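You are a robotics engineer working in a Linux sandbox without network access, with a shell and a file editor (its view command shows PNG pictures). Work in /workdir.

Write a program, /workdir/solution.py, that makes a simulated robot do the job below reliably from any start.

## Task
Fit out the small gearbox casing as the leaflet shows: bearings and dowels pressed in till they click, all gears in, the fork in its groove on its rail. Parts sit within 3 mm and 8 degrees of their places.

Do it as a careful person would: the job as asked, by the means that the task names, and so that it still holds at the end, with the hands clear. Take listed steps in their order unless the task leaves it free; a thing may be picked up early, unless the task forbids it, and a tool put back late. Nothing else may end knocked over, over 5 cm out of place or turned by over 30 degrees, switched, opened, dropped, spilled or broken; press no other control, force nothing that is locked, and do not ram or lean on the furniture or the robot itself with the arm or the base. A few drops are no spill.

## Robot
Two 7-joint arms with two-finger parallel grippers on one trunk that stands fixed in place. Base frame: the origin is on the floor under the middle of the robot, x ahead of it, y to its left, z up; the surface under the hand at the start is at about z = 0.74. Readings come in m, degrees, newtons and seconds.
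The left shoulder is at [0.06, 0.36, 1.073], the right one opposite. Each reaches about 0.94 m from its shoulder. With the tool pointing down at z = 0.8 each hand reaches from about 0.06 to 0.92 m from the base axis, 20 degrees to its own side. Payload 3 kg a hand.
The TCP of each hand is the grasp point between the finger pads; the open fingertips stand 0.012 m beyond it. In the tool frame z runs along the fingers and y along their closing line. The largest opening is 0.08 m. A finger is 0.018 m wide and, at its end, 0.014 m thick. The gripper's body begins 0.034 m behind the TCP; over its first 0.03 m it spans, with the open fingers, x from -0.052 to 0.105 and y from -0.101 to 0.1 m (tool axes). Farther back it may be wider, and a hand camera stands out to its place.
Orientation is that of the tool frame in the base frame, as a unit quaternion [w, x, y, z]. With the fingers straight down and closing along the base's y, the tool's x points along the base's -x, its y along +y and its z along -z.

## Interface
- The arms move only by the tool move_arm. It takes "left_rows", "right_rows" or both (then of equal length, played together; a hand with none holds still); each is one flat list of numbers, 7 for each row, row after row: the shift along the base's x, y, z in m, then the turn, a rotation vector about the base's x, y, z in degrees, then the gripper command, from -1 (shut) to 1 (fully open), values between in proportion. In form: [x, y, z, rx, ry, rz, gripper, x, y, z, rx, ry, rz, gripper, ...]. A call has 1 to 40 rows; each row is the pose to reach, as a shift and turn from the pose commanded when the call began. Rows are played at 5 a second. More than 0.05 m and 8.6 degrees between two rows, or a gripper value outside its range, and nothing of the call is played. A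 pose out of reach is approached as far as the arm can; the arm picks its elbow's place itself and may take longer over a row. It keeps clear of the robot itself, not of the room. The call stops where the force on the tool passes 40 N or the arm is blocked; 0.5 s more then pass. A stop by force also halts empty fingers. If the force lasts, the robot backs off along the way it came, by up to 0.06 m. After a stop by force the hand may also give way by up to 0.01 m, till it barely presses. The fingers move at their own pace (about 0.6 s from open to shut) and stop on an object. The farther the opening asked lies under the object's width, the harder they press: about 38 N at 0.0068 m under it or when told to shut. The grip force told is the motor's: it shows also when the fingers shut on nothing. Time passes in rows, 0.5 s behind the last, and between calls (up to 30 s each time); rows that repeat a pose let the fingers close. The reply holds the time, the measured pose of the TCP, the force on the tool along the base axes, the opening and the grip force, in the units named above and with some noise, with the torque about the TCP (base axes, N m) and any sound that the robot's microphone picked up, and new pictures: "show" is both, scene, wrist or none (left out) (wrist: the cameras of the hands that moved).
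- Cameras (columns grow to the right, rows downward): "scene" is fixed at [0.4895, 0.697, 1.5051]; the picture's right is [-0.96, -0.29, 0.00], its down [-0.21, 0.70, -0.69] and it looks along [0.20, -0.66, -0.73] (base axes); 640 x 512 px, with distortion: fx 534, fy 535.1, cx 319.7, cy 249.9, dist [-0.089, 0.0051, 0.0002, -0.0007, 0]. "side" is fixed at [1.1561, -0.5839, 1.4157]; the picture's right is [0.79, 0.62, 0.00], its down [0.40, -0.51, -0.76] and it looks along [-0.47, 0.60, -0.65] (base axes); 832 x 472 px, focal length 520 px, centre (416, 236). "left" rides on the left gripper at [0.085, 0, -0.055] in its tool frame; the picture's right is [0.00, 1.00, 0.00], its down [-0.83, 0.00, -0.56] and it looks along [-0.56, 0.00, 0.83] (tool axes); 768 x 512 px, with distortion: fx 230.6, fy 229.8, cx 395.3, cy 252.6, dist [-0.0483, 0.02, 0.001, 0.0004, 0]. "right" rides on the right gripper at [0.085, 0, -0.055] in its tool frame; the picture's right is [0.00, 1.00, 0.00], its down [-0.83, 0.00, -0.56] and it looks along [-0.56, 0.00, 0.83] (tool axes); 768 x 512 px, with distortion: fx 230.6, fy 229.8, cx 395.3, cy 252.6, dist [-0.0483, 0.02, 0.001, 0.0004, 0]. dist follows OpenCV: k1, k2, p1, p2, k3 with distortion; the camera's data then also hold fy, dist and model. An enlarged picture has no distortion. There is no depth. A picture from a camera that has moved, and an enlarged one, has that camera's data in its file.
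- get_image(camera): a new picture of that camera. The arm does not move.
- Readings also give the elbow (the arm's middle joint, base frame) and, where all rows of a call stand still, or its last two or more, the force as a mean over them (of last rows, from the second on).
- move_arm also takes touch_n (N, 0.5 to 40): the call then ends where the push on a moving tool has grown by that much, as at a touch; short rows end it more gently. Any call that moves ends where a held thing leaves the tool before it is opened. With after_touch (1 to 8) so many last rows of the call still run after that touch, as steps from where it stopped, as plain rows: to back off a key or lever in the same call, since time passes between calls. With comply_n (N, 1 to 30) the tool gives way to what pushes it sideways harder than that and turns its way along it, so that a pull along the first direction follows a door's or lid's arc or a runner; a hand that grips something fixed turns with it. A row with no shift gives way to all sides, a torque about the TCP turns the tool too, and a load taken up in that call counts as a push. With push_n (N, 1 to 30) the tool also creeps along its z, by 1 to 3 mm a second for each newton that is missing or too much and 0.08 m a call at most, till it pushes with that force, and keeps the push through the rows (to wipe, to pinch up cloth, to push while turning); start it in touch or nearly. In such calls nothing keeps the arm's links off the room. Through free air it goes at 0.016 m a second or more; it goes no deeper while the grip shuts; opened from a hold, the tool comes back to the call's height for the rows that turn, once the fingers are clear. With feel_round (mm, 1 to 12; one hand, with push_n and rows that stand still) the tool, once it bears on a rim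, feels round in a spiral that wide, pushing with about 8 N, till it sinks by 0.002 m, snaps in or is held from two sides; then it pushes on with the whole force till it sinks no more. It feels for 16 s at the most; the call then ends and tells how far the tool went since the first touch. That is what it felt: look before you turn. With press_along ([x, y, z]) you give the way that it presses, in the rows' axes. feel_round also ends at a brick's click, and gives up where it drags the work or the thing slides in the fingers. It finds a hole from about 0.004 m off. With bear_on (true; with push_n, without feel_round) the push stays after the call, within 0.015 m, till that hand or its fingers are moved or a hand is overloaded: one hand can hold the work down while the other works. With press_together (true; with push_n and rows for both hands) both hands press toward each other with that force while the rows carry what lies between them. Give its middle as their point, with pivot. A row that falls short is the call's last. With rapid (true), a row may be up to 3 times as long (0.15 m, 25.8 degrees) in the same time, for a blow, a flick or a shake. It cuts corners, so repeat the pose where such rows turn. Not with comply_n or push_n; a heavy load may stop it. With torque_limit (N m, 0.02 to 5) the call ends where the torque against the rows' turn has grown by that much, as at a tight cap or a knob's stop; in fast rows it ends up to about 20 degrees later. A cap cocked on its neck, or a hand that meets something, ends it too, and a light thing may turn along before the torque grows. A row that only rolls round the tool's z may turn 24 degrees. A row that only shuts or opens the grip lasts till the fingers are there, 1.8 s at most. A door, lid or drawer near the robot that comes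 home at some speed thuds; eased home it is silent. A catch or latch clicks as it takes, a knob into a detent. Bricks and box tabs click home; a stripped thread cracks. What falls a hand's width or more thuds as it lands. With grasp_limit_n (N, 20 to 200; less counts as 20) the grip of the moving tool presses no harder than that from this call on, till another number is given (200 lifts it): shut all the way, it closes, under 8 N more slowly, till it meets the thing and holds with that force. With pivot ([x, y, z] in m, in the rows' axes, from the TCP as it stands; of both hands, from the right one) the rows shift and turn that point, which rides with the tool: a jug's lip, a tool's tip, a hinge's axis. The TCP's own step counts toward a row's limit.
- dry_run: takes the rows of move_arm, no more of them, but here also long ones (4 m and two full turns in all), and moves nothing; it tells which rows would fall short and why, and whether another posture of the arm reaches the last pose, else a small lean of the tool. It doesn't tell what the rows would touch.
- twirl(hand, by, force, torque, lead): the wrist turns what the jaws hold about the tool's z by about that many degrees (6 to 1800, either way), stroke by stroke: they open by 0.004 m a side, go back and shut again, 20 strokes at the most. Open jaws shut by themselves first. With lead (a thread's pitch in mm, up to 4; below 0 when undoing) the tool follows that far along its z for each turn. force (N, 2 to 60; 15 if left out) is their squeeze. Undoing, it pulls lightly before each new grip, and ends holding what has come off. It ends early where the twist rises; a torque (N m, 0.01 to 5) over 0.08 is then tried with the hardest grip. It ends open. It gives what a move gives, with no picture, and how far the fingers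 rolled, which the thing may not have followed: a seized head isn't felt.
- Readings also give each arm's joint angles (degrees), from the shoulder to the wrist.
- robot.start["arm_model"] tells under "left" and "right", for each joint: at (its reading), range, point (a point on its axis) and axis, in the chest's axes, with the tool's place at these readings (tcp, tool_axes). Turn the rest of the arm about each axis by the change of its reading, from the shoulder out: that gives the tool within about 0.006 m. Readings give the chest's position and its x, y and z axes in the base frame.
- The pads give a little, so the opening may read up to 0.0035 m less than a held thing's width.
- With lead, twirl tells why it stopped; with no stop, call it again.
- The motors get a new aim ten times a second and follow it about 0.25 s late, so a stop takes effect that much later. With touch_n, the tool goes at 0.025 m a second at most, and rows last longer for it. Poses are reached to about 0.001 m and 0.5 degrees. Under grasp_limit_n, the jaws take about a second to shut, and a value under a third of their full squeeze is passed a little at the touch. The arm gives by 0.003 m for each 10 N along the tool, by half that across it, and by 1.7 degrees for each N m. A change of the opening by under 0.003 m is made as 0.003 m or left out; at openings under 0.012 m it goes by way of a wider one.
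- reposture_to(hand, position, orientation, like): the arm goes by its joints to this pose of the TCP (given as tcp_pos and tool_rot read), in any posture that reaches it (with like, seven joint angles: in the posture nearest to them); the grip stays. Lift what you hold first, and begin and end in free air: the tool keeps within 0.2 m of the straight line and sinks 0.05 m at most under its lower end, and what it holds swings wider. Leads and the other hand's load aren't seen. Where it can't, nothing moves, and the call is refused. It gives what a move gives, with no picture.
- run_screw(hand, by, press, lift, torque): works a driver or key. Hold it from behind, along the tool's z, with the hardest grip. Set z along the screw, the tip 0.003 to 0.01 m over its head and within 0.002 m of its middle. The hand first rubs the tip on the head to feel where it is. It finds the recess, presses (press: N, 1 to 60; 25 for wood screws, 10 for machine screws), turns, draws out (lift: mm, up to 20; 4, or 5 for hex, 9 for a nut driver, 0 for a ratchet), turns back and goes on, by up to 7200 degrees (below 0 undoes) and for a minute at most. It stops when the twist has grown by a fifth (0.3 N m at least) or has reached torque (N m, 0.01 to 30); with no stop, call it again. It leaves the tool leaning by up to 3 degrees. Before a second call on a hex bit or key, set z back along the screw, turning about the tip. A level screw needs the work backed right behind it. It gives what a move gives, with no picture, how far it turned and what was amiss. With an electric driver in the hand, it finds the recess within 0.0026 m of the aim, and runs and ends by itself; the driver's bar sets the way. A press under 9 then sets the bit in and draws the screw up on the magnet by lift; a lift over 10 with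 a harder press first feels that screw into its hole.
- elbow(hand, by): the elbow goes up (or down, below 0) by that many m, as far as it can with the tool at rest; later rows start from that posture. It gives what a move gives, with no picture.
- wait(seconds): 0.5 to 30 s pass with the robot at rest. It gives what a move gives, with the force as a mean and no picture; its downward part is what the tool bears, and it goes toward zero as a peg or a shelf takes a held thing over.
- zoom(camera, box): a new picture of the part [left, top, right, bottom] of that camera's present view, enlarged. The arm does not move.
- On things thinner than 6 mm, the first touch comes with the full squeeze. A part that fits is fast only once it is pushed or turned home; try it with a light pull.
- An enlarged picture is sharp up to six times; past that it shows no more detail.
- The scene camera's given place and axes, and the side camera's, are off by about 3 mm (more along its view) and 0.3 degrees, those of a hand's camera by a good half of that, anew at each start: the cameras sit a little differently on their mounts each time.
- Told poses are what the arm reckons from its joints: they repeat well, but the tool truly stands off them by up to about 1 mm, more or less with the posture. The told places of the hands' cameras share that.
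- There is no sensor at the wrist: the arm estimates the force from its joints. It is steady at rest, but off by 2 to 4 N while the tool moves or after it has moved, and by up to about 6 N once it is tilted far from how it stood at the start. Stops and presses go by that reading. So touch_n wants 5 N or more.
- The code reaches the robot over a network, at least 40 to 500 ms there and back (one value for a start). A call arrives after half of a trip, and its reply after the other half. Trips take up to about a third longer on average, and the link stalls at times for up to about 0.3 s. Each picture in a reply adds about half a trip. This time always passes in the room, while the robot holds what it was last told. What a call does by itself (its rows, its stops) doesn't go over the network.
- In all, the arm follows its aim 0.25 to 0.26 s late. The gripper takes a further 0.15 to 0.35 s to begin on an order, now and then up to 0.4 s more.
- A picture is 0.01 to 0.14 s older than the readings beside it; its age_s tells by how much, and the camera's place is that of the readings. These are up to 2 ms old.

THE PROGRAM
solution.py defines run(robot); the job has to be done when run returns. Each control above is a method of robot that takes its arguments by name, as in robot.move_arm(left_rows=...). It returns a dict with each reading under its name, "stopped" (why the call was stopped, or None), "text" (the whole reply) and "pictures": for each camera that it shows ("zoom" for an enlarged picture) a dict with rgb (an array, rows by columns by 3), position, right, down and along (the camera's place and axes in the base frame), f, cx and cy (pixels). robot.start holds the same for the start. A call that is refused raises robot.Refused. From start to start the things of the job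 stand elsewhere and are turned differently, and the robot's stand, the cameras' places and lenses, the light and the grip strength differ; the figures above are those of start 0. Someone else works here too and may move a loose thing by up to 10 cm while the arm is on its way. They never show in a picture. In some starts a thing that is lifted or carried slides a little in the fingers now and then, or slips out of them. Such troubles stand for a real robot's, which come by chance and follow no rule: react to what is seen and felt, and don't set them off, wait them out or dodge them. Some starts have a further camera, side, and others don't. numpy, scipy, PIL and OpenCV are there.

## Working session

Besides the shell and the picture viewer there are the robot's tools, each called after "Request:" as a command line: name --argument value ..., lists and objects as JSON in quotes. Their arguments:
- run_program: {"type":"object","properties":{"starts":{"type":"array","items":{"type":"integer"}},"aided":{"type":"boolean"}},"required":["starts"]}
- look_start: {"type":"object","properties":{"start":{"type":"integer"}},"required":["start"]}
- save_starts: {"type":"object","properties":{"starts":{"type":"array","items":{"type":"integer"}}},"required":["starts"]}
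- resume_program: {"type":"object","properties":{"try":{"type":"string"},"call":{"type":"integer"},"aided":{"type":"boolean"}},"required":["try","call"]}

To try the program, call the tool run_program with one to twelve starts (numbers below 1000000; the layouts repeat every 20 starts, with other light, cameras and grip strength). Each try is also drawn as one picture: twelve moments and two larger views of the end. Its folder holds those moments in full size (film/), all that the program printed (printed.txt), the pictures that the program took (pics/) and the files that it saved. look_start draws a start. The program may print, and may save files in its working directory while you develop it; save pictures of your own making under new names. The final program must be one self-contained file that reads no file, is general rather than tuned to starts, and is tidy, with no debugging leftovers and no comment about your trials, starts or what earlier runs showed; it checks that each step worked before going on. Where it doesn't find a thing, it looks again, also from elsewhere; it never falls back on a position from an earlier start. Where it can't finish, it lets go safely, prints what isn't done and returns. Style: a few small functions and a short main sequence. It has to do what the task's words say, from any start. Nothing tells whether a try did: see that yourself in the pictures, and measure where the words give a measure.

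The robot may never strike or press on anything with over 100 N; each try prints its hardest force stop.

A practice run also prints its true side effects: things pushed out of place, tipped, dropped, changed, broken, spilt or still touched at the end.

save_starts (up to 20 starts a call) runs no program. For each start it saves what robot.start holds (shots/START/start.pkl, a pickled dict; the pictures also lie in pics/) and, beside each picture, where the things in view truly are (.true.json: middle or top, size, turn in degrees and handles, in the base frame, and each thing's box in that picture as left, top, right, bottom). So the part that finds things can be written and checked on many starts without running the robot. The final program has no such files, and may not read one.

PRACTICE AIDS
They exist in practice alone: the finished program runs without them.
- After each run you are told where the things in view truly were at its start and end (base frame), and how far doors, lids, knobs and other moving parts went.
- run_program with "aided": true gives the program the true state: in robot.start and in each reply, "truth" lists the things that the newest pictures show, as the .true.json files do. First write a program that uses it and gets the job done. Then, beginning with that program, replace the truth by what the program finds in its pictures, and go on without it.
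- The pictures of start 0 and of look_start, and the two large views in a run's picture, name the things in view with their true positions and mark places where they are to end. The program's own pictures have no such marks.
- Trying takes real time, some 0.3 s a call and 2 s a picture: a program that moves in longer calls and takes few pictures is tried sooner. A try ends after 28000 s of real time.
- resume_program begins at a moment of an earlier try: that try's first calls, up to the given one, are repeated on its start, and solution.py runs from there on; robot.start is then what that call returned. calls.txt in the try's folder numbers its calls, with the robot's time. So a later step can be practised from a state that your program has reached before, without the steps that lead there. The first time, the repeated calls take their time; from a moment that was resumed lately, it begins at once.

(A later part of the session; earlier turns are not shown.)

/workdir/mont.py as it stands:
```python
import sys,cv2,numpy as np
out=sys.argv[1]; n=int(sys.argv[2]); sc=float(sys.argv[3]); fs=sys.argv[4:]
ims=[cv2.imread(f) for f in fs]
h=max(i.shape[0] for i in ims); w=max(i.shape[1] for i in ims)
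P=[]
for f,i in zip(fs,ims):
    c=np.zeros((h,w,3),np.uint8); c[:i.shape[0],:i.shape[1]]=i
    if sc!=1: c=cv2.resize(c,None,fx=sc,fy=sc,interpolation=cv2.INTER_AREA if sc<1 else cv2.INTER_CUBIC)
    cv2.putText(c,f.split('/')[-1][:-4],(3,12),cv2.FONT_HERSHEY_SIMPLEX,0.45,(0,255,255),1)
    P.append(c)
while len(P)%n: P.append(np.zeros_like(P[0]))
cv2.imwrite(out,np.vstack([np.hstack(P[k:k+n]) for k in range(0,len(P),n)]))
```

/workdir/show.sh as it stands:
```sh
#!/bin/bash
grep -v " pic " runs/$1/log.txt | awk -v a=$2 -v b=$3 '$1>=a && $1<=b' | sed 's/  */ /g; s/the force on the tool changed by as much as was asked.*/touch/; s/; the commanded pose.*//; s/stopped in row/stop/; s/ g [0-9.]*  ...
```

```bash
cd /workdir && cat src/a_vision.py src/b_models.py
```

```text
"""Fits out the small gearbox casing. Lengths are in mm and angles in degrees, in the base frame."""
import contextlib
import functools
import itertools
import re
from typing import NamedTuple

import cv2
import numpy as np
from scipy.spatial.transform import Rotation

UP = np.array([0.0, 0.0, 1.0])
CAMERA_AT = np.array([85.0, 0.0, -55.0])
CAMERA_AXES = Rotation.from_matrix([[0, 1, 0], [-0.82693, 0, -0.56231], [-0.56231, 0, 0.82693]]).as_matrix()


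def unit(v):
    return v / np.maximum(np.linalg.norm(v, axis=-1, keepdims=True), 1e-9)


def turn(rotvec):
    return Rotation.from_rotvec(np.array(rotvec, float), degrees=True).as_matrix()


def leaning(heading, tilt):
    """The rotation that tilts z toward that heading."""
    return turn(heading * UP) @ turn((0, tilt, 0))


def apart(a, b):
    """The distance of two points, seen from above."""
    return float(np.hypot(a[0] - b[0], a[1] - b[1]))


class Trouble(Exception):
    """A step has not worked out."""


class Pose:
    """A rigid placement; calling it maps local points to the outer frame."""

    def __init__(self, pos=(0, 0, 0), rot=np.eye(3)):
        self.pos, self.rot = np.array(pos, float), np.array(rot, float)

    def __call__(self, pts):
        return np.asarray(pts, float) @ self.rot.T + self.pos

    def __mul__(self, other):
        return Pose(self(other.pos), self.rot @ other.rot)

    def inv(self):
        return Pose(-self.pos @ self.rot, self.rot.T)

    def shifted(self, by):
        return Pose(self.pos + by, self.rot)

    def raised(self, by):
        return self.shifted(by * UP)

    def angle_to(self, other):
        return float(np.degrees(Rotation.from_matrix(self.rot.T @ other.rot).magnitude()))

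    @property
    def yaw(self):
        return float(np.degrees(np.arctan2(self.rot[1, 0], self.rot[0, 0])))

    @property
    def axis(self):
        return self.rot[:, 2]

    @property
    def heading(self):
        return float(np.degrees(np.arctan2(self.rot[1, 2], self.rot[0, 2])))

    @property
    def tilt(self):
        return float(np.degrees(np.arccos(np.clip(self.rot[2, 2], -1, 1))))


def circle(r, z, weight=1, dark=0, x=0, y=0):
    """Edge samples: rows of point, tangent, weight and dark side (1 inside, -1 outside, 0 either)."""
    a = np.linspace(0, 2 * np.pi, int(np.clip(3 * r, 16, 64)), endpoint=False)
    c, s, one = np.cos(a), np.sin(a), np.ones_like(a)
    return np.c_[x + r * c, y + r * s, z * one, -s, c, 0 * a, weight * one, dark * one]


def line(a, b, weight=1, dark=0, step=2):
    a, b = np.array(a, float), np.array(b, float)
    n = max(1, round(np.linalg.norm(b - a) / step))
    return np.c_[a + np.outer((np.arange(n) + 0.5) / n, b - a), np.tile([*unit(b - a), weight, dark], (n, 1))]


def spaced(first, last, step):
    return np.linspace(first, last, 1 + int(np.ceil(abs(last - first) / step)))


def disc(radius, z, step, filled):
    return np.array([(r * np.cos(a), r * np.sin(a), z) for r in (spaced(0, radius, step) if filled else [radius])
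                     for a in spaced(0, 2 * np.pi, step / max(r, 0.1))])


def placed(edges, pose):
    return np.c_[pose(edges[:, :3]), edges[:, 3:6] @ pose.rot.T, edges[:, 6:]]


def contrast(change, dark):
    """How much a change of log colour looks like an edge with that dark side."""
    r, g, b = change[..., 0], change[..., 1], change[..., 2]
    mean = (r + g + b) / 3
    return np.sqrt(mean ** 2 + (r - g) ** 2 + (b - g) ** 2) * (mean * dark >= 0)


class View:
    """A picture without distortion and the camera that took it."""

    def __init__(self, picture, eye_fix=np.zeros(3)):
        self.rgb = np.ascontiguousarray(picture['rgb'])
        self.f, self.centre = picture['f'], np.array([picture['cx'], picture['cy']])
        self.axes = Rotation.from_matrix([picture[k] for k in ('right', 'down', 'along')]).as_matrix()
        rot = self.axes.T @ CAMERA_AXES
        self.tool = Pose(1000 * np.array(picture['position']) - rot @ CAMERA_AT, rot)
        self.eye = self.tool(CAMERA_AT + eye_fix)
        self.log = np.log(self.rgb.astype(np.float32) + 20)
        self.blurs = {}

    def project(self, pts):
        q = (pts - self.eye) @ self.axes.T
        return (self.centre + self.f * q[..., :2] / np.maximum(q[..., 2:], 1)).astype(np.float32)

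    def scale(self, point):
        """Pixels for each mm at that point."""
        return self.f / max((point - self.eye) @ self.axes[2], 1)

    def shows(self, pts):
        uv = self.project(pts)
        return np.all((uv > 3) & (uv < np.array(self.rgb.shape[1::-1]) - 4), axis=-1)

    def ground_point(self, uv, z):
        ray = np.append((np.array(uv) - self.centre) / self.f, 1) @ self.axes
        return self.eye + ray * (z - self.eye[2]) / min(ray[2], -1e-3)

    def blurred(self, sigma):
        level = max(0, round(2 * np.log2(sigma / 0.8)))
        if level not in self.blurs:
            self.blurs[level] = cv2.GaussianBlur(self.log, (0, 0), 0.8 * 2 ** (level / 2))
        return self.blurs[level]

    def colours(self):
        """How grey, red and bronze each pixel is, as against the wood around."""
        r, g, b = cv2.split(cv2.GaussianBlur(np.log(self.rgb.astype(np.float32) + 3), (0, 0), 1.2))
        warm = r - b - np.percentile((r - b)[::4, ::4], 70)
        red = np.clip((r - 2 * g + b - 0.3) / 0.3, 0, 1)
        dark = np.clip((np.median(g[::4, ::4]) - g - 0.6) / 0.3, 0, 0.5) * (1 - red)
        yellow = np.clip((g - b - np.median((g - b)[::4, ::4]) - 0.3) / 0.3, 0, 1) * (1 - red)
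        return {'grey': np.maximum(np.clip((-warm - 0.13) / 0.15, 0, 1), dark), 'red': red,
                'bronze': np.maximum(yellow, np.clip((g - np.log(205)) / 0.1, 0, 1), dtype=np.float32)}

    def sample(self, image, pts):
        return cv2.remap(image, self.project(pts), None, cv2.INTER_LINEAR, borderMode=cv2.BORDER_REPLICATE)

    def lengths(self, edges):
        """What share of its length each edge sample shows."""
        return np.linalg.norm(np.cross(edges[:, 3:6], unit(edges[:, :3] - self.eye)), axis=1)

    def find_edges(self, edges, reach):
        """For each edge sample: the way across it, how far off the picture's edge lies, and its clearness."""
        pts, tangents = edges[:, :3], edges[:, 3:6]
        across = unit(np.cross(pts - self.eye, tangents))
        scale = self.scale(pts.mean(0))
        step = max(reach / 5, 0.5 / scale)
        offsets = np.arange(-12, 13) * step
        blurred = self.blurred(0.8 * step * scale)
        rays = pts[:, None] + offsets[:, None] * across[:, None]
        profile = sum(self.sample(blurred, rays + k * tangents[:, None]) for k in (-0.4, 0, 0.4)) / 3
        slope = contrast(profile[:, 2:] - profile[:, :-2], edges[:, 7:])
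        before, here, after = slope[:, :-2], slope[:, 1:-1], slope[:, 2:]
        clear = here / (here + 0.06) * (here >= before) * (here >= after)
        best = np.arange(len(pts)), (clear * np.exp(-0.5 * (offsets[2:-2] / (6 * step)) ** 2)).argmax(1)
        nudge = 0.5 * (before - after)[best] / np.minimum((before - 2 * here + after)[best], -1e-6)
        return across, offsets[2:-2][best[1]] + step * np.clip(nudge, -1, 1), clear[best]

    def sweep(self, edges, reach):
        """The shift across the line of sight, within reach, that lays the edge samples best on the picture."""
        if len(edges) == 0:
            return np.zeros(3)
        middle = edges[:, :3].mean(0)
        step = max(reach / 10, 0.3)
        sight = unit(middle - self.eye)
        side = unit(np.cross(self.axes[1], sight))
        shifts = np.mgrid[-reach:reach + 0.01:step, -reach:reach + 0.01:step].reshape(2, -1).T
        shifts = shifts @ np.array([side, np.cross(sight, side)])
        across = step * 0.8 * unit(np.cross(edges[:, :3] - self.eye, edges[:, 3:6]))
        blurred = self.blurred(0.6 * step * self.scale(middle))
        pts = edges[:, :3] + shifts[:, None]
        slope = contrast(self.sample(blurred, pts + across) - self.sample(blurred, pts - across), edges[:, 7])
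        return shifts[(slope / (slope + 0.25) @ edges[:, 6]).argmax()]

    def unscreened(self, samples, screens):
        """The samples that are in the picture and not behind one of the screens."""
        samples = samples[self.shows(samples[:, :3])]
        for screen, at in screens:
            samples = samples[~screen.hides(at.inv()(samples[:, :3]), at.inv()(self.eye))]
        return samples

    def visible(self, shape, pose, screens=()):
        return self.unscreened(placed(shape.outline(pose.inv()(self.eye)), pose), screens)

    def plainness(self, shape, pose, screens):
        """1 if the shape's bare faces look bare where they are seen squarely; down to 0 if they show edges."""
        eye = pose.inv()(self.eye)
        faces = shape.faces[np.abs(unit(eye - shape.faces)[:, 2]) > 0.55]
        pts = self.unscreened(pose(faces[~shape.hides(faces, eye)]), screens)[None]
        if pts.size < 90:
            return 1
        blurred = self.blurred(0.6 * self.scale(pose.pos))
        slopes = [contrast(self.sample(blurred, pts + a) - self.sample(blurred, pts - a), 0) for a in self.axes[:2]]
        return np.clip(2.2 - 4 * np.mean(np.hypot(*slopes) > 0.25), 0, 1)


class Shape:
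    """Upright cylinders (radius, foot, top, edge weight, x, y) with further edges drawn on them.

    Its bare faces are level rings (inner radius, outer radius, height).
    """

    def __init__(self, solids, marks=(), dark=0, faces=()):
        self.solids = np.array([(*s, 0, 0)[:6] for s in solids], float)
        self.dark = dark
        rims = [circle(r, z, w, 0, x, y) for r, *ends, w, x, y in self.solids if w for z in ends]
        self.edges = np.vstack([*rims, *marks])
        rings = [circle(r, z)[:, :3] for *radii, z in faces for r in spaced(*radii, 4)]
        self.faces = np.vstack([np.zeros((0, 3)), *rings])
        self.height = self.solids[:, 2].max()
        self.skin = np.vstack([circle(r, z, x=x, y=y)[:, :3] for r, foot, top, _, x, y in self.solids
                               for z in np.linspace(foot, top, 2 + int((top - foot) / 6))])

    def cloud(self, step):
        """Points all over the surface, about a step apart."""
        return np.vstack([(x, y, 0) + disc(r, z, step, filled=z in (foot, top)) for r, foot, top, _, x, y in self.solids
                          for z in spaced(foot, top, step)])

    def hides(self, pts, eye):
        r, foot, top, _, x, y = self.solids.T[:, :, None]
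        dx, dy, dz = (eye - pts).T + 1e-9
        px, py = pts[:, 0] - x, pts[:, 1] - y
        one, other = (foot + 0.1 - pts[:, 2]) / dz, (top - 0.1 - pts[:, 2]) / dz
        enter, leave = np.maximum(np.minimum(one, other), 0), np.minimum(np.maximum(one, other), 1)
        t = np.clip(-(px * dx + py * dy) / (dx * dx + dy * dy), enter, leave)
        return ((enter < leave) & (np.hypot(px + t * dx, py + t * dy) < r - 0.15)).any(0)

    def outline(self, eye):
        edges = [self.edges]
        for r, foot, top, weight, x, y in self.solids:
            away = np.hypot(eye[0] - x, eye[1] - y)
            if weight and away > r and top - foot > 3:
                for side in (-1, 1):
                    a = np.arctan2(eye[1] - y, eye[0] - x) + side * np.arccos(r / away)
                    at = x + r * np.cos(a), y + r * np.sin(a)
                    edges.append(line((*at, foot), (*at, top), weight, side * self.dark))
        edges = np.vstack(edges)
        return edges[~self.hides(edges[:, :3], eye)]


def fit(views, shape, pose, spread, frame=None, screens=(), reaches=(1.2, 0.7, 0.4, 0.3)):
    """Refines a pose on the pictures' edges; spread says how far it may be off along and about the frame's axes.

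    Returns the pose and the share of the shape's edges that the pictures bear out.
    """
    frame = frame or Pose(pose((0, 0, shape.height / 2)))
    now, x = pose, np.zeros(6)
    for reach in reaches:
        rows = []
        for view in views:
            edges = view.visible(shape, now, screens)
            if len(edges) > 5:
                across, off, clear = view.find_edges(edges, reach)
                lever = np.radians(np.cross(edges[:, :3] - frame.pos, across))
                slopes = np.c_[across @ frame.rot, lever @ frame.rot]
                blur = max(0.5 * reach, 0.7 / view.scale(frame.pos))
                rows.append(np.c_[slopes, off + slopes @ x, clear, edges[:, 6], blur / edges[:, 6]])
        if not rows:
            return pose, 0
        rows = np.vstack(rows)
        slopes, (off, clear, weight, slack) = rows[:, :6], rows[:, 6:].T
        for _ in range(5):
            agree = clear / (1 + ((off - slopes @ x) / slack) ** 2)
            weighted = slopes.T * agree / (2 * slack) ** 2
            x = np.linalg.solve(weighted @ slopes + np.diag(1 / np.square(spread)), weighted @ off)
        now = frame * Pose(x[:3], turn(x[3:])) * frame.inv() * pose
    return now, agree @ weight / weight.sum() * np.mean([view.plainness(shape, now, screens) for view in views])


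def by_quality(result):
    return result[1]


def cheapest(options):
    return min(options, key=lambda option: option[0])


class Fork(Shape):
    """The selector fork: a hub, and a two-pronged plate that points along x."""

    HALF = [(8.5, 6.2), (23.5, 11), (34.5, 20), (50, 20), (50, 15.5), (46.5, 13.3), (37, 13.3), (28.5, 6), (28.5, 0)]
    UNDER, OVER = 12.6, 17.6

    def __init__(self):
        plate = [(r, self.UNDER, self.OVER, 0, x, k * y) for r, x, y in
                 ((6, 14, 2), (7, 21, 3), (3, 29, 11), (3, 35, 15.5), (3, 41, 16.6), (3, 47, 17)) for k in (1, -1)]
        corners = self.HALF + [(x, -y) for x, y in self.HALF[-2::-1]]
        self.rim = np.vstack([line((*a, 0), (*b, 0)) for a, b in zip(corners, corners[1:])])
        super().__init__([(10.35, 0.85, 27.1, 1)] + plate,
                         [circle(6.2, 28.1), circle(5.3, 27, dark=1), placed(self.rim, Pose(self.OVER * UP))])

    def outline(self, eye):
        facing = (np.cross(UP, self.rim[:, 3:6]) * (eye - self.rim[:, :3])).sum(1) > 0
        under = placed(self.rim[facing], Pose(self.UNDER * UP))
        return np.vstack([super().outline(eye), under[~self.hides(under[:, :3], eye)]])


class Kind:
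    """A kind of part.

    Its colour shows at the core's rings (radius, height, x). A good fit from afar reaches the usual quality. It can
    rest at the tilts given, and at the odd ones after a fall. It is gripped with the TCP at that height on its axis,
    where it has that width.
    """

    def __init__(self, name, shape, colour, core, usual, tilts, odd_tilts, grip, width, fill=0.7, two_way=False):
        self.name, self.shape, self.colour, self.usual = name, shape, colour, usual
        self.tilts, self.odd_tilts = tilts, odd_tilts
        self.grip, self.width, self.fill, self.two_way = grip, width, fill, two_way
        self.core = np.vstack([circle(r, z, x=x)[::3, :3] for r, z, x in [(*c, 0)[:3] for c in core]])
        self.rim = shape.skin[np.hypot(*shape.skin[:, :2].T).argmax()]
        self.cloud = shape.cloud(1.5)
        self.size, self.flat = np.ptp(self.cloud, axis=0).max(), shape.height < width


BIG_BEARING = Kind(
    'red bearing',
    Shape([(19.96, 0.8, 11, 0.6)], [circle(16.5, 11.1), circle(12, 11.25), circle(8.5, 11.25), circle(19.2, 12, 0.6)]),
    'red', core=[(14.2, 11.2)], usual=0.62, tilts=(0, 22, 45), odd_tilts=(68, 90),
    grip=17.5, width=40, fill=0.4, two_way=True)
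SMALL_BEARING = Kind(
    'small bearing',
    Shape([(15.95, 0.7, 9, 0.6)],
          [circle(13, 9.05, dark=1), circle(9, 9.25, dark=-1), circle(6, 9.25), circle(15.2, 10.05, 0.6)]),
    'grey', core=[(11, 9.2)], usual=0.6, tilts=(0, 22, 45), odd_tilts=(68, 90),
    grip=16.5, width=32, fill=0.4, two_way=True)
MAGNET = Kind(
    'ring magnet', Shape([(10.93, 0.8, 9.25, 1)], [circle(4.4, 9.25)], dark=1),
    'grey', core=[(8, 10)], usual=0.64, tilts=(0, 30), odd_tilts=(60, 90), grip=14.5, width=22, two_way=True)
REVERSE_GEAR = Kind(
    'reverse gear', Shape([(17, 0, 12, 0.3)], [circle(13, 12, dark=-1), circle(7.9, 12, dark=1), circle(5.3, 12)]),
    'grey', core=[(6.6, 12), (15, 12)], usual=0.68, tilts=(0, 22, 45), odd_tilts=(68, 90),
    grip=14.5, width=33.5, fill=0.4, two_way=True)
WHEEL = Kind(
    'final drive wheel',
    Shape([(8.1, 0, 19, 1), (11.5, 19, 22.5, 1), (39.3, 23.8, 37.9, 0.3), (12.95, 38.6, 47.2, 1),
           (9.03, 48.5, 70.5, 0.7)], [circle(8.15, 72, 0.7)], faces=[(18, 34, 38.6), (16, 34, 23.3)]),
    'grey', core=[(20, 37), (34, 37)], usual=0.53, tilts=(0, 18, 38), odd_tilts=(9, 28, 55, 72, 90, 112, 134),
    grip=66, width=18, fill=0.6)
LAYSHAFT = Kind(
    'layshaft',
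    Shape([(5.6, 0, 19, 1), (7.5, 19, 22, 0), (13, 22.5, 39, 0.3), (29.3, 42.5, 53.1, 0.3), (6.97, 53.8, 74.4, 1)],
          [circle(6.15, 75.7)], faces=[(11, 24, 54.6), (18, 24, 41.4)]),
    'grey', core=[(13, 50), (25, 44)], usual=0.51, tilts=(0, 20, 60), odd_tilts=(10, 33, 47, 75, 90, 114, 134),
    grip=70, width=14, fill=0.52)
DRIVE_SHAFT = Kind(
    'drive shaft',
    Shape([(5.6, 0, 19, 1), (8.5, 19, 39, 1), (16.9, 39, 53.9, 0.3), (9, 54, 59, 0), (17.95, 59.5, 62.9, 1),
           (12.5, 63, 72, 0.5), (17.95, 71.9, 75.1, 1), (7.47, 76.5, 100.5, 0.7)], [circle(6.65, 101.8, 0.7)]),
    'grey', core=[(12, 74), (3, 62), (3, 90)], usual=0.44, tilts=(0, 86), odd_tilts=(15, 30, 45, 60, 73, 100),
    grip=93, width=15, fill=0.5)
FORK = Kind(
    'selector fork', Fork(),
    'bronze', core=[(7, 26), (5, 16, 20), (1, 16, 26)], usual=0.55, tilts=(0, 18, 34), odd_tilts=(-18, -36, 55),
    grip=24, width=21, fill=0.5)
RAIL = Kind(
    'selector rail', Shape([(5, 1, 88.9, 1)], [circle(3.9, 0), circle(3.9, 90.4)]),
    'grey', core=[(2, 89)], usual=0.5, tilts=(0, 90), odd_tilts=(15, 30, 45, 60, 75), grip=86, width=10, two_way=True)
DOWEL = Kind(
    'dowel', Shape([(4.9, 0.95, 21.05, 1)], [circle(3.9, 0), circle(3.9, 22)], dark=1),
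    'grey', core=[(2, 6), (2, 16)], usual=0.55, tilts=(0, 90), odd_tilts=(30, 60), grip=18, width=10, two_way=True)
PRONGS = Shape(FORK.shape.solids[:1] * (1, 1, 1, 0, 1, 1), [
    line((x0, k * (y0 + side), Fork.OVER), (x1, k * (y1 + side), Fork.OVER), step=1)
    for k in (1, -1) for side in (-2, 2)
    for x0, y0, x1, y1 in ((12, 4, 26, 8.5), (26, 8.5, 35.7, 16.6), (35.7, 16.6, 47, 16.6))])
SHAFTS = (WHEEL, LAYSHAFT, DRIVE_SHAFT)

# The casing's frame lies on the table under the middle bearing seat, with y toward the big seat.
TABLE_Z = 740.0
BIG_SEAT, MIDDLE_SEAT, THIRD_SEAT = (0, 51.9), (0, -0.05), (0, -46.15)
RAIL_BOSS, POST, PIN = (0, -88.2), (34.03, -46.2), (-42.95, -22.1)
NEAR_BOSS, FAR_BOSS, RIBS = (-55.95, -104.15), (62.15, 85.7), [(-48, -95), (52, 80)]
LUGS = [(-75.8, -17.8), (-64, 42.35), (-40.3, 97.55), (17.15, 110.4), (69.6, 8.3), (71.4, -52.3), (36, -102.05),
        (-17.4, -119.2), (-59.4, -74.75)]
WALL = [(-71, -25), (-66, 10), (-58, 55), (-45, 82), (-20, 100), (5, 105), (28, 96), (45, 75), (53, 45), (60, 0),
        (66, -35), (58, -62), (30, -98), (10, -116), (-8, -118), (-25, -104), (-56, -66), (-68, -45)]
RINGS = [(BIG_SEAT, 20.25), (MIDDLE_SEAT, 16.27), (THIRD_SEAT, 16.27)]
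CASING = Shape(
    [(9.5, 12, 71.3, 0, *RAIL_BOSS), (8, 12, 60.4, 0, *POST), (4.8, 60, 78, 0, *POST), (3.6, 28, 40, 0, *PIN)]
    + [(9.5, 12, 55.2, 0, *at) for at in (NEAR_BOSS, FAR_BOSS)] + [(6.5, 12, 55.5, 0, *at) for at in LUGS]
    + [(6, 12, 52, 0, *at) for at in RIBS] + [(r + 4, 20, 36, 0, *at) for at, r in RINGS],
    [circle(r, z, weight, dark, *at) for places, z, outer, inner in (
        (LUGS, 55.65, 6.55, 3.1), ([NEAR_BOSS, FAR_BOSS], 55.3, 9.45, 5.33), ([RAIL_BOSS], 71.35, 9.5, 5.25))
     for at in places for r, weight, dark in ((outer, 0.7, 0), (inner, 1, 1))]
    + [circle(r + more, 36.2, weight, 0, *at) for at, r in RINGS for more, weight in ((0, 0.8), (4.05, 0.5))]
    + [circle(4.05, 78.6, 1, 0, *POST), circle(2.9, 40.25, 1, 0, *PIN)])
# The table's x and y limits. Then the same, with the height of the top, for the board and what is fixed on it.
TABLE = (-238, 400, -580, 590)
FIXTURES = [(-165, 95, -325, 315, 12), (-135, 65, 135, 305, 33), (-140, -50, -295, -255, 20),
            (50.5, 59.5, -284.5, -275.5, 26)]
# The leaflet: its foot's x (likely, nearest), y limits, lean and height.
LEAFLET = (150, 110, -350, 220, 0.73, 265)


class Seat(NamedTuple):
    """A place for a part in the casing's frame.

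    The part's foot enters at the mouth's height and comes to rest at the foot's. A press fit then goes further in.
    """

    name: str
    kind: Kind
    at: tuple
    foot: float
    mouth: float
    press: float = 0

    @property
    def pose(self):
        return Pose((*self.at, self.foot), turn(90 * UP))

    @property
    def entry(self):
        return np.array([*self.at, self.mouth])


JOB = [Seat('red bearing', BIG_BEARING, BIG_SEAT, 28.7, 36.2, press=0.7),
       Seat('middle bearing', SMALL_BEARING, MIDDLE_SEAT, 30.7, 36.2, press=0.7),
       Seat('third bearing', SMALL_BEARING, THIRD_SEAT, 30.7, 36.2, press=0.7),
       Seat('ring magnet', MAGNET, PIN, 28, 40.2),
       Seat('final drive wheel', WHEEL, BIG_SEAT, 21.5, 40),
       Seat('layshaft', LAYSHAFT, MIDDLE_SEAT, 21.5, 40),
       Seat('reverse gear', REVERSE_GEAR, POST, 60.6, 78.6),
       Seat('drive shaft', DRIVE_SHAFT, THIRD_SEAT, 21.5, 40),
       Seat('selector fork', FORK, RAIL_BOSS, 71.8, 79),
       Seat('selector rail', RAIL, RAIL_BOSS, 32, 100),
       Seat('far dowel', DOWEL, FAR_BOSS, 49.3, 55.3, press=3.3),
       Seat('near dowel', DOWEL, NEAR_BOSS, 49.3, 55.3, press=3.3)]
# The holes in the board's blocks, and the places where a part can be stood to take it anew.
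HOLES = [Seat('wheel hole', WHEEL, (-90, 250), 13.5, 33), Seat('rail hole', RAIL, (-95, 160), 12, 33)]
HOLES += [Seat('shaft hole', kind, at, 13.5, 33) for kind in (LAYSHAFT, DRIVE_SHAFT) for at in ((15, 170), (25, 260))]
STANDS = HOLES + [Seat('near boss', DOWEL, NEAR_BOSS, 49.3, 55.3)]
HOLES += [Seat('dowel hole', DOWEL, (x, -275), 12, 20) for x in (-70, -120)]


def in_casing(pts, margin=0):
    """Which of these points of the casing's frame lie within its wall, seen from above."""
    corners = np.array(WALL, float)
    sides = unit(np.roll(corners, -1, 0) - corners)
    offsets = pts[..., None, :2] - corners
    return (sides[:, 0] * offsets[..., 1] - sides[:, 1] * offsets[..., 0] < margin).all(-1)


def on_bench(point):
    """Whether a part could lie at that point of the casing's frame: over the table and not on the leaflet."""
    x, y, _ = point
    x0, x1, y0, y1 = TABLE
    return x0 < x < x1 and y0 < y < y1 and not (x > LEAFLET[0] + 20 and LEAFLET[2] < y < LEAFLET[3])


def ground(casing, pts):
    """The height of what is fixed under these points."""
    local = casing.inv()(pts)
    x, y = local[..., 0], local[..., 1]
    height = 20.0 * in_casing(local)
    for x0, x1, y0, y1, top in FIXTURES:
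        height = np.maximum(height, top * ((x0 <= x) & (x <= x1) & (y0 <= y) & (y <= y1)))
    return casing.pos[2] + height


class Blocks:
    """The board and what is fixed on it, as a shape that hides what stands down in its holes."""

    @staticmethod
    def hides(pts, _):
        return pts[:, 2] < ground(Pose(), pts) - 3


def box_points(x0, x1, y1, z0, z1, step):
    """Points on the sides and the far end of a box in the tool frame that reaches from y = 0 to y1."""
    box = np.stack(np.meshgrid(spaced(x0, x1, step), spaced(0, y1, step), spaced(z0, z1, step)), -1).reshape(-1, 3)
    return box[((box == (x0, y1, z1)) | (box == (x1, y1, z1))).any(1)]


@functools.cache
def hand_points(opening):
    """Points on the hand in the tool frame: tapering fingers, body, the box on it, camera, its bracket and wrist."""
    finger = box_points(-9, 9, 14.5, -34, 12, 3)
    finger[:, 1] = opening / 2 + finger[:, 1] * (1 + (12 - finger[:, 2]) / 55)
    half = np.vstack([finger, box_points(-23, 23, 101, -110, -34, 10), box_points(-52, -23, 35, -110, -42, 10),
                      box_points(60, 105, 25, -90, -47, 10), box_points(23, 60, 20, -110, -60, 10),
                      box_points(-48, 48, 40, -260, -80, 16)])
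    return np.vstack([half, half * (1, -1, 1)])


@functools.cache
def hand_screen(opening):
    """The hand as a shape that hides things from its camera."""
    tip = [(4.5, -6, 11, x, out) for out in (4, 10.5) for x in (-5, 5)]
    finger = tip + [(11, -22, -6, 0, 13), (11, -36, -22, 0, 17)]
    return Shape([(r, z0, z1, 0, x, k * (opening / 2 + out)) for k in (1, -1) for r, z0, z1, x, out in finger]
                 + [(24, -110, -34, 0, 0, y) for y in range(-80, 81, 20)], [circle(1, 0)])
```

```bash
cd /workdir && cat src/c_detect.py
```

```text
def find_casing(view):
    """The casing's pose from its grey outline and then its edges, and how well the picture bears it out."""
    cells = np.mgrid[-380:381:2, -380:381:2]
    middle = view.ground_point(np.array(view.rgb.shape[1::-1]) / 2, TABLE_Z + 50)
    plane = middle + np.stack([*cells, 0 * cells[0]], -1)
    grey = view.sample(view.colours()['grey'], plane) * view.shows(plane)
    patch = np.stack([*np.mgrid[-150:151:2, -150:151:2], np.zeros((151, 151))], -1)
    tries = []
    for yaw in range(-180, 180, 5):
        local = patch @ turn(yaw * UP)
        template = (2.0 * in_casing(local, 3) - in_casing(local, 25)).astype(np.float32)
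        _, score, _, (j, i) = cv2.minMaxLoc(cv2.matchTemplate(grey, template, cv2.TM_CCORR))
        tries.append((score, yaw, plane[i + 75, j + 75] - 50 * UP))
    results = []
    for _, yaw, pos in sorted(tries, key=lambda t: -t[0])[:5]:
        pose = Pose(pos, turn(yaw * UP))
        pose = pose.shifted(view.sweep(view.visible(CASING, pose), 10))
        results.append(fit([view], CASING, pose, (6, 6, 3, 0.2, 0.2, 4), reaches=(3, 2, 1.4, 1, 0.7)))
    return max(results, key=by_quality)


class Part:
    """A part where it was seen from an eye point; a score near 1 is as good a match as is usual for its kind."""

    def __init__(self, kind, pose, score=1.0, eye=np.zeros(3)):
        self.kind, self.pose, self.score, self.eye = kind, pose, score, eye

    @property
    def middle(self):
        return self.pose(self.kind.core.mean(0))

    def same_as(self, other):
        return self.kind is other.kind and np.linalg.norm(self.middle - other.middle) < 8

    def covers(self, other, eye):
        """Whether this part stands in the same place of a picture as the other."""
        pts = other.pose(other.kind.core)
        behind = self.pose.inv()(pts + 150 * unit(pts - eye))
        return self.kind.shape.hides(behind, self.pose.inv()(eye)).mean() > 0.4


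class Finder:
    """Looks for loose parts in a picture laid flat on the bench: spots by colour, poses by edge direction, a fit."""

    CELL, SPAN, LEAST = 1.2, 14, 0.65

    def __init__(self, view, casing, around, radius):
        self.view, self.casing, self.around, self.radius = view, casing, around, radius
        self.colours, half = view.colours(), int((radius + 70) / self.CELL)
        self.corner = np.array([*(around[:2] - half * self.CELL), casing.pos[2] + 20])
        rows, columns = np.mgrid[:2 * half, :2 * half]
        plane = self.corner + self.CELL * np.dstack([rows, columns, 0 * rows])
        shown = view.shows(plane).astype(np.float32)
        log = view.sample(view.blurred(0.7 * self.CELL * view.scale(around)), plane)
        gx, gy = cv2.Sobel(log, -1, 0, 1, scale=0.25), cv2.Sobel(log, -1, 1, 0, scale=0.25)
        slopes = shown * [contrast(gx * np.cos(a) + gy * np.sin(a), 0) for a in np.arange(8) * np.pi / 8]
        self.busy = (slopes / (slopes + 0.25)).max(0)
        layers = [cv2.GaussianBlur(cv2.dilate(self.busy * (s / (slopes.max(0) + 1e-6)) ** 4, np.ones((2, 2))),
                                   (0, 0), 0.7, borderType=cv2.BORDER_REPLICATE) for s in slopes]
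        self.masks = {name: shown * view.sample(mask, plane) for name, mask in self.colours.items()}
        layers = np.concatenate([layers - 0.5 * np.mean(layers, 0), list(self.masks.values())]).astype(np.float32)
        padded = np.pad(layers, ((0, 0), (self.SPAN, self.SPAN), (self.SPAN, self.SPAN)))
        self.windows = np.lib.stride_tricks.sliding_window_view(padded, (2 * self.SPAN + 1,) * 2, (1, 2))

    def at_height(self, pts, z):
        """The points at that height that lie on the same lines of sight."""
        eye = self.view.eye
        return eye + (pts - eye) * (z - eye[2]) / np.minimum(pts[..., 2:] - eye[2], -1)

    def cells(self, pts):
        return (self.at_height(pts, self.corner[2]) - self.corner)[..., :2] / self.CELL

    def windows_at(self, layer, pts):
        return self.windows[(layer, *np.clip(np.rint(self.cells(pts)).astype(int), 0, len(self.busy) - 1).T)]

    def spots(self, colour):
        """The middles of coloured patches with edges in them, large ones first."""
        mask = self.masks[colour] * np.clip(cv2.GaussianBlur(self.busy, (0, 0), 8) / 0.15, 0, 1) ** 2
        spots = []
        for sigma, least in ((20, 0.3), (11, 0.13), (6, 0.25), (2.5, 0.3)):
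            level = cv2.GaussianBlur(mask, (0, 0), sigma)
            for cell in np.argwhere((level == cv2.dilate(level, np.ones((15, 15)))) & (level > least)):
                spot = self.corner + self.CELL * np.append(cell, 0)
                if apart(spot, self.around) < self.radius + 20 and all(
                        np.linalg.norm(spot - other) > 9 for other in spots):
                    spots.append(spot)
        return spots

    def levels(self, spot, relief):
        """The heights that a part seen at the spot may rest on; with a relief, also what is in line behind it."""
        levels = set(np.round(ground(self.casing, spot + 18 * circle(1, 0)[::4, :3]), 1))
        if relief:
            sight = self.at_height(spot, self.casing.pos[2] + np.c_[np.arange(100, 0, -1)])
            behind = sight[relief.gaps(Pose(), sight, 1) < 0][:1, 2]
            levels.update(z for z in behind if z > max(levels) + 6)
        return levels

    def guesses(self, kind, tilt, spot, levels):
        """The resting poses with that tilt that put the part's coloured core on the spot."""
        core = kind.core.mean(0)
        reach = kind.rim[0] if kind is FORK else abs(np.sin(np.radians(tilt))) * (kind.shape.height / 2 + 14)
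        count = max(8, int(reach)) if reach else 1
        for yaw in np.arange(count) * (180 if kind.two_way and tilt == 90 else 360) / count:
            rot = leaning(yaw, tilt)
            rise = (rot @ core)[2] - (kind.shape.skin @ rot[2]).min()
            for level in levels:
                yield Pose(self.at_height(spot, level + rise) - rot @ core, rot)

    def match(self, kind, pose):
        """Slides a guess over the picture; returns its best score and pose."""
        core = pose(kind.core)
        filled = self.windows_at(8 + list(self.masks).index(kind.colour), core).mean(0) / kind.fill
        edges = self.view.visible(kind.shape, pose) if filled.max() > 0.7 else []
        if len(edges) < 20:
            return 0, pose
        along = self.cells(edges[:, :3] + edges[:, 3:6]) - self.cells(edges[:, :3])
        layer = np.round(np.arctan2(along[:, 0], -along[:, 1]) / np.pi * 8).astype(int) % 8
        weight = (np.sqrt(edges[:, 6]) * np.linalg.norm(along, axis=1)).astype(np.float32)
        score = np.tensordot(weight / weight.sum(), self.windows_at(layer, edges[:, :3]), 1) * np.minimum(filled, 1)
        shift = self.CELL * np.append(np.subtract(np.unravel_index(score.argmax(), score.shape), self.SPAN), 0)
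        middle = core.mean(0)
        pose = pose.shifted(self.at_height(self.at_height(middle, self.corner[2]) + shift, middle[2]) - middle)
        skin = pose(kind.shape.skin[::3])
        rests = abs((skin[:, 2] - ground(self.casing, skin)).min()) < 4
        return score.max() * (1 if rests else 0.9), pose

    def confirm(self, kind, pose):
        """Fits a pose and scores it by its colour and its edges, with those of each direction counting alike."""
        view, spread, screens = self.view, [3] * 3 + [300 / kind.size] * 3, [(Blocks, self.casing)]
        pose, quality = fit([view], kind.shape, pose, spread, screens=screens, reaches=(1.8, 1.2, 0.8, 0.8))
        edges = view.visible(kind.shape, pose, screens)
        if quality < 0.5 * kind.usual or len(edges) < 15:
            return Part(kind, pose, 0)
        across, off, clear = view.find_edges(edges, 0.8)
        agree = clear / (1 + (off * edges[:, 6] / max(0.4, 0.7 / view.scale(pose.pos))) ** 2)
        weight = edges[:, 6] * view.lengths(edges)
        group = np.rint(np.arctan2(*view.axes[:2] @ across.T) / np.pi * 4).astype(int) % 4
        even = np.mean(np.bincount(group, agree * weight, 4) / (np.bincount(group, weight, 4) + 0.5))
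        filled = view.sample(self.colours[kind.colour], pose(kind.core)[None]).mean()
        return Part(kind, pose, min(quality, 1.25 * even) / kind.usual * min(filled / kind.fill, 1), view.eye)

    def evidence(self, part):
        """How much of the picture a part explains."""
        length = self.view.lengths(self.view.visible(part.kind.shape, part.pose)).sum()
        return (min(part.score, 1.05) - 0.55) * length ** 0.6

    def on_casing(self, spot):
        """Whether the casing itself shows at that spot."""
        rim, foot, eye = self.casing.inv()([*self.at_height(spot, self.casing.pos[2] + np.c_[[55, 25]]), self.view.eye])
        return in_casing(rim, 4) or in_casing(foot) or CASING.hides(foot[None], eye)[0]

    def again(self, hints):
        """The parts that are looked for just where they were or may be."""
        return [self.confirm(hint.kind, self.match(hint.kind, hint.pose)[1]) for hint in hints
                if self.view.shows(hint.middle)]

    def search(self, kinds, known, relief=None, inside=False):
        """Candidates of those kinds besides the known parts, outside the casing or also inside it.

        With a relief they may have fallen, and lie any way up on whatever it holds.
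        """
        found = []
        for colour in sorted({kind.colour for kind in kinds}):
            for spot in self.spots(colour):
                probe = Part(DOWEL, Pose(spot - DOWEL.core.mean(0)))
                if any(part.covers(probe, self.view.eye) for part in known + found if part.score > 0.95):
                    continue
                if colour == 'grey' and not inside and self.on_casing(spot):
                    continue
                levels = self.levels(spot, relief)
                for kind in (k for k in kinds if k.colour == colour):
                    best = [max((self.match(kind, pose) for pose in self.guesses(kind, tilt, spot, levels)),
                                key=lambda match: match[0]) for tilt in kind.tilts + kind.odd_tilts * bool(relief)]
                    least = max(0.15, 0.8 * max(score for score, _ in best))
                    found += [self.confirm(kind, pose) for score, pose in best if score > least]
        if relief:
            found += [self.confirm(part.kind, part.pose) for part in found if part.score > 0.55]
        return [part for part in found if not relief or relief.has_room(part)]

    def choose(self, found, fitted):
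        """The candidates that best explain the picture and are seen whole."""
        view, kept = self.view, []
        for part in sorted((p for p in found if p.score > self.LEAST), key=self.evidence, reverse=True):
            if not any(other.covers(part, view.eye) or part.covers(other, view.eye) for other in kept) and not any(
                    other.covers(part, view.eye) for other in fitted):
                kept.append(part)
        return [part for part in kept if view.shows(part.pose(part.kind.shape.skin)).all()
                and apart(part.middle, self.around) < self.radius and on_bench(self.casing.inv()(part.middle))]
```

```bash
cd /workdir && export OMP_NUM_THREADS=1 && python mont.py m1.png 3 0.8 runs/030_start187/d081_seen.jpg runs/030_start187/d082_close.jpg runs/030_start187/d090_close.jpg runs/030_start187/d095_seen.jpg runs/030_start187/d097_seen.jpg runs/030_start187/d099_seen.jpg; ./show.sh 030_start187 0 60 400 | grep seen; ls runs/030_start187 | head -20;  ls runs/030_start187/film
```

```text
 19 seen selector fork 1.02 (9.2 -281.7 28.0) t18; small bearing 1.00 (-125.6 -194.2 20.8) t1; small bearing 0.92 (-14.4 -181.1 20.2) t2; dowel 1.10 (-45.7 -250.6 15.9) t95; dowel 0.89 (-38.1 -351.8 4.62) t99
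 28 seen selector fork 1.05 (8.9 -283.1 28.4) t18; small bearing 1.11 (-125.5 -195.0 21.7) t1; small bearing 1.00 (-13.7 -181.8 19.2) t2; dowel 1.12 (-37.9 -352.4 4.43) t90; ring magnet 0.95 (-115.7 -102.0 20.6) t3; dowel 0.83 (-45.1 -251.4 15.5) t96; layshaft 0.69 (129.1 -235.6 44.2) t19; reverse gear 0.66 (57.9 -192.3 23.6) t3
 38 seen small bearing 1.12 (-125.3 -194.9 22.1) t1; red bearing 0.99 (-126.0 -3.84 22.7) t6; small bearing 1.03 (-13.5 -183.3 19.3) t2; reverse gear 0.91 (58.1 -192.8 23.6) t3; ring magnet 1.02 (-115.5 -103.8 20.8) t4
 45 seen red bearing 1.15 (-125.7 -4.08 23.7) t0; final drive wheel 0.96 (-89.3 250.6 49.7) t1; layshaft 0.87 (16.1 169.9 59.0) t1; selector rail 0.92 (-94.4 159.9 100.9) t2
 54 seen drive shaft 1.12 (-34.5 326.9 75.0) t1; final drive wheel 1.22 (-89.3 249.3 49.7) t0; layshaft 1.12 (16.1 169.1 59.5) t1; selector rail 1.23 (-94.0 158.6 101.0) t0
 58 seen drive shaft 1.31 (-33.3 326.7 75.0) t1
calls.txt
d001_casing.jpg
d002_seen.jpg
d003_seen.jpg
d004_seen.jpg
d005_seen.jpg
d006_seen.jpg
d007_seen.jpg
d008_seen.jpg
d009_close.jpg
d010_hand.jpg
d011_casing.jpg
d012_hand.jpg
d013_casing.jpg
d014_check.jpg
d015_seen.jpg
d016_close.jpg
d017_hand.jpg
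d018_casing.jpg
d019_hand.jpg
00_0s.png
01_45s.png
02_95s.png
03_138s.png
04_195s.png
05_273s.png
06_428s.png
07_598s.png
08_754s.png
09_884s.png
10_1092s.png
11_1166s.png
```

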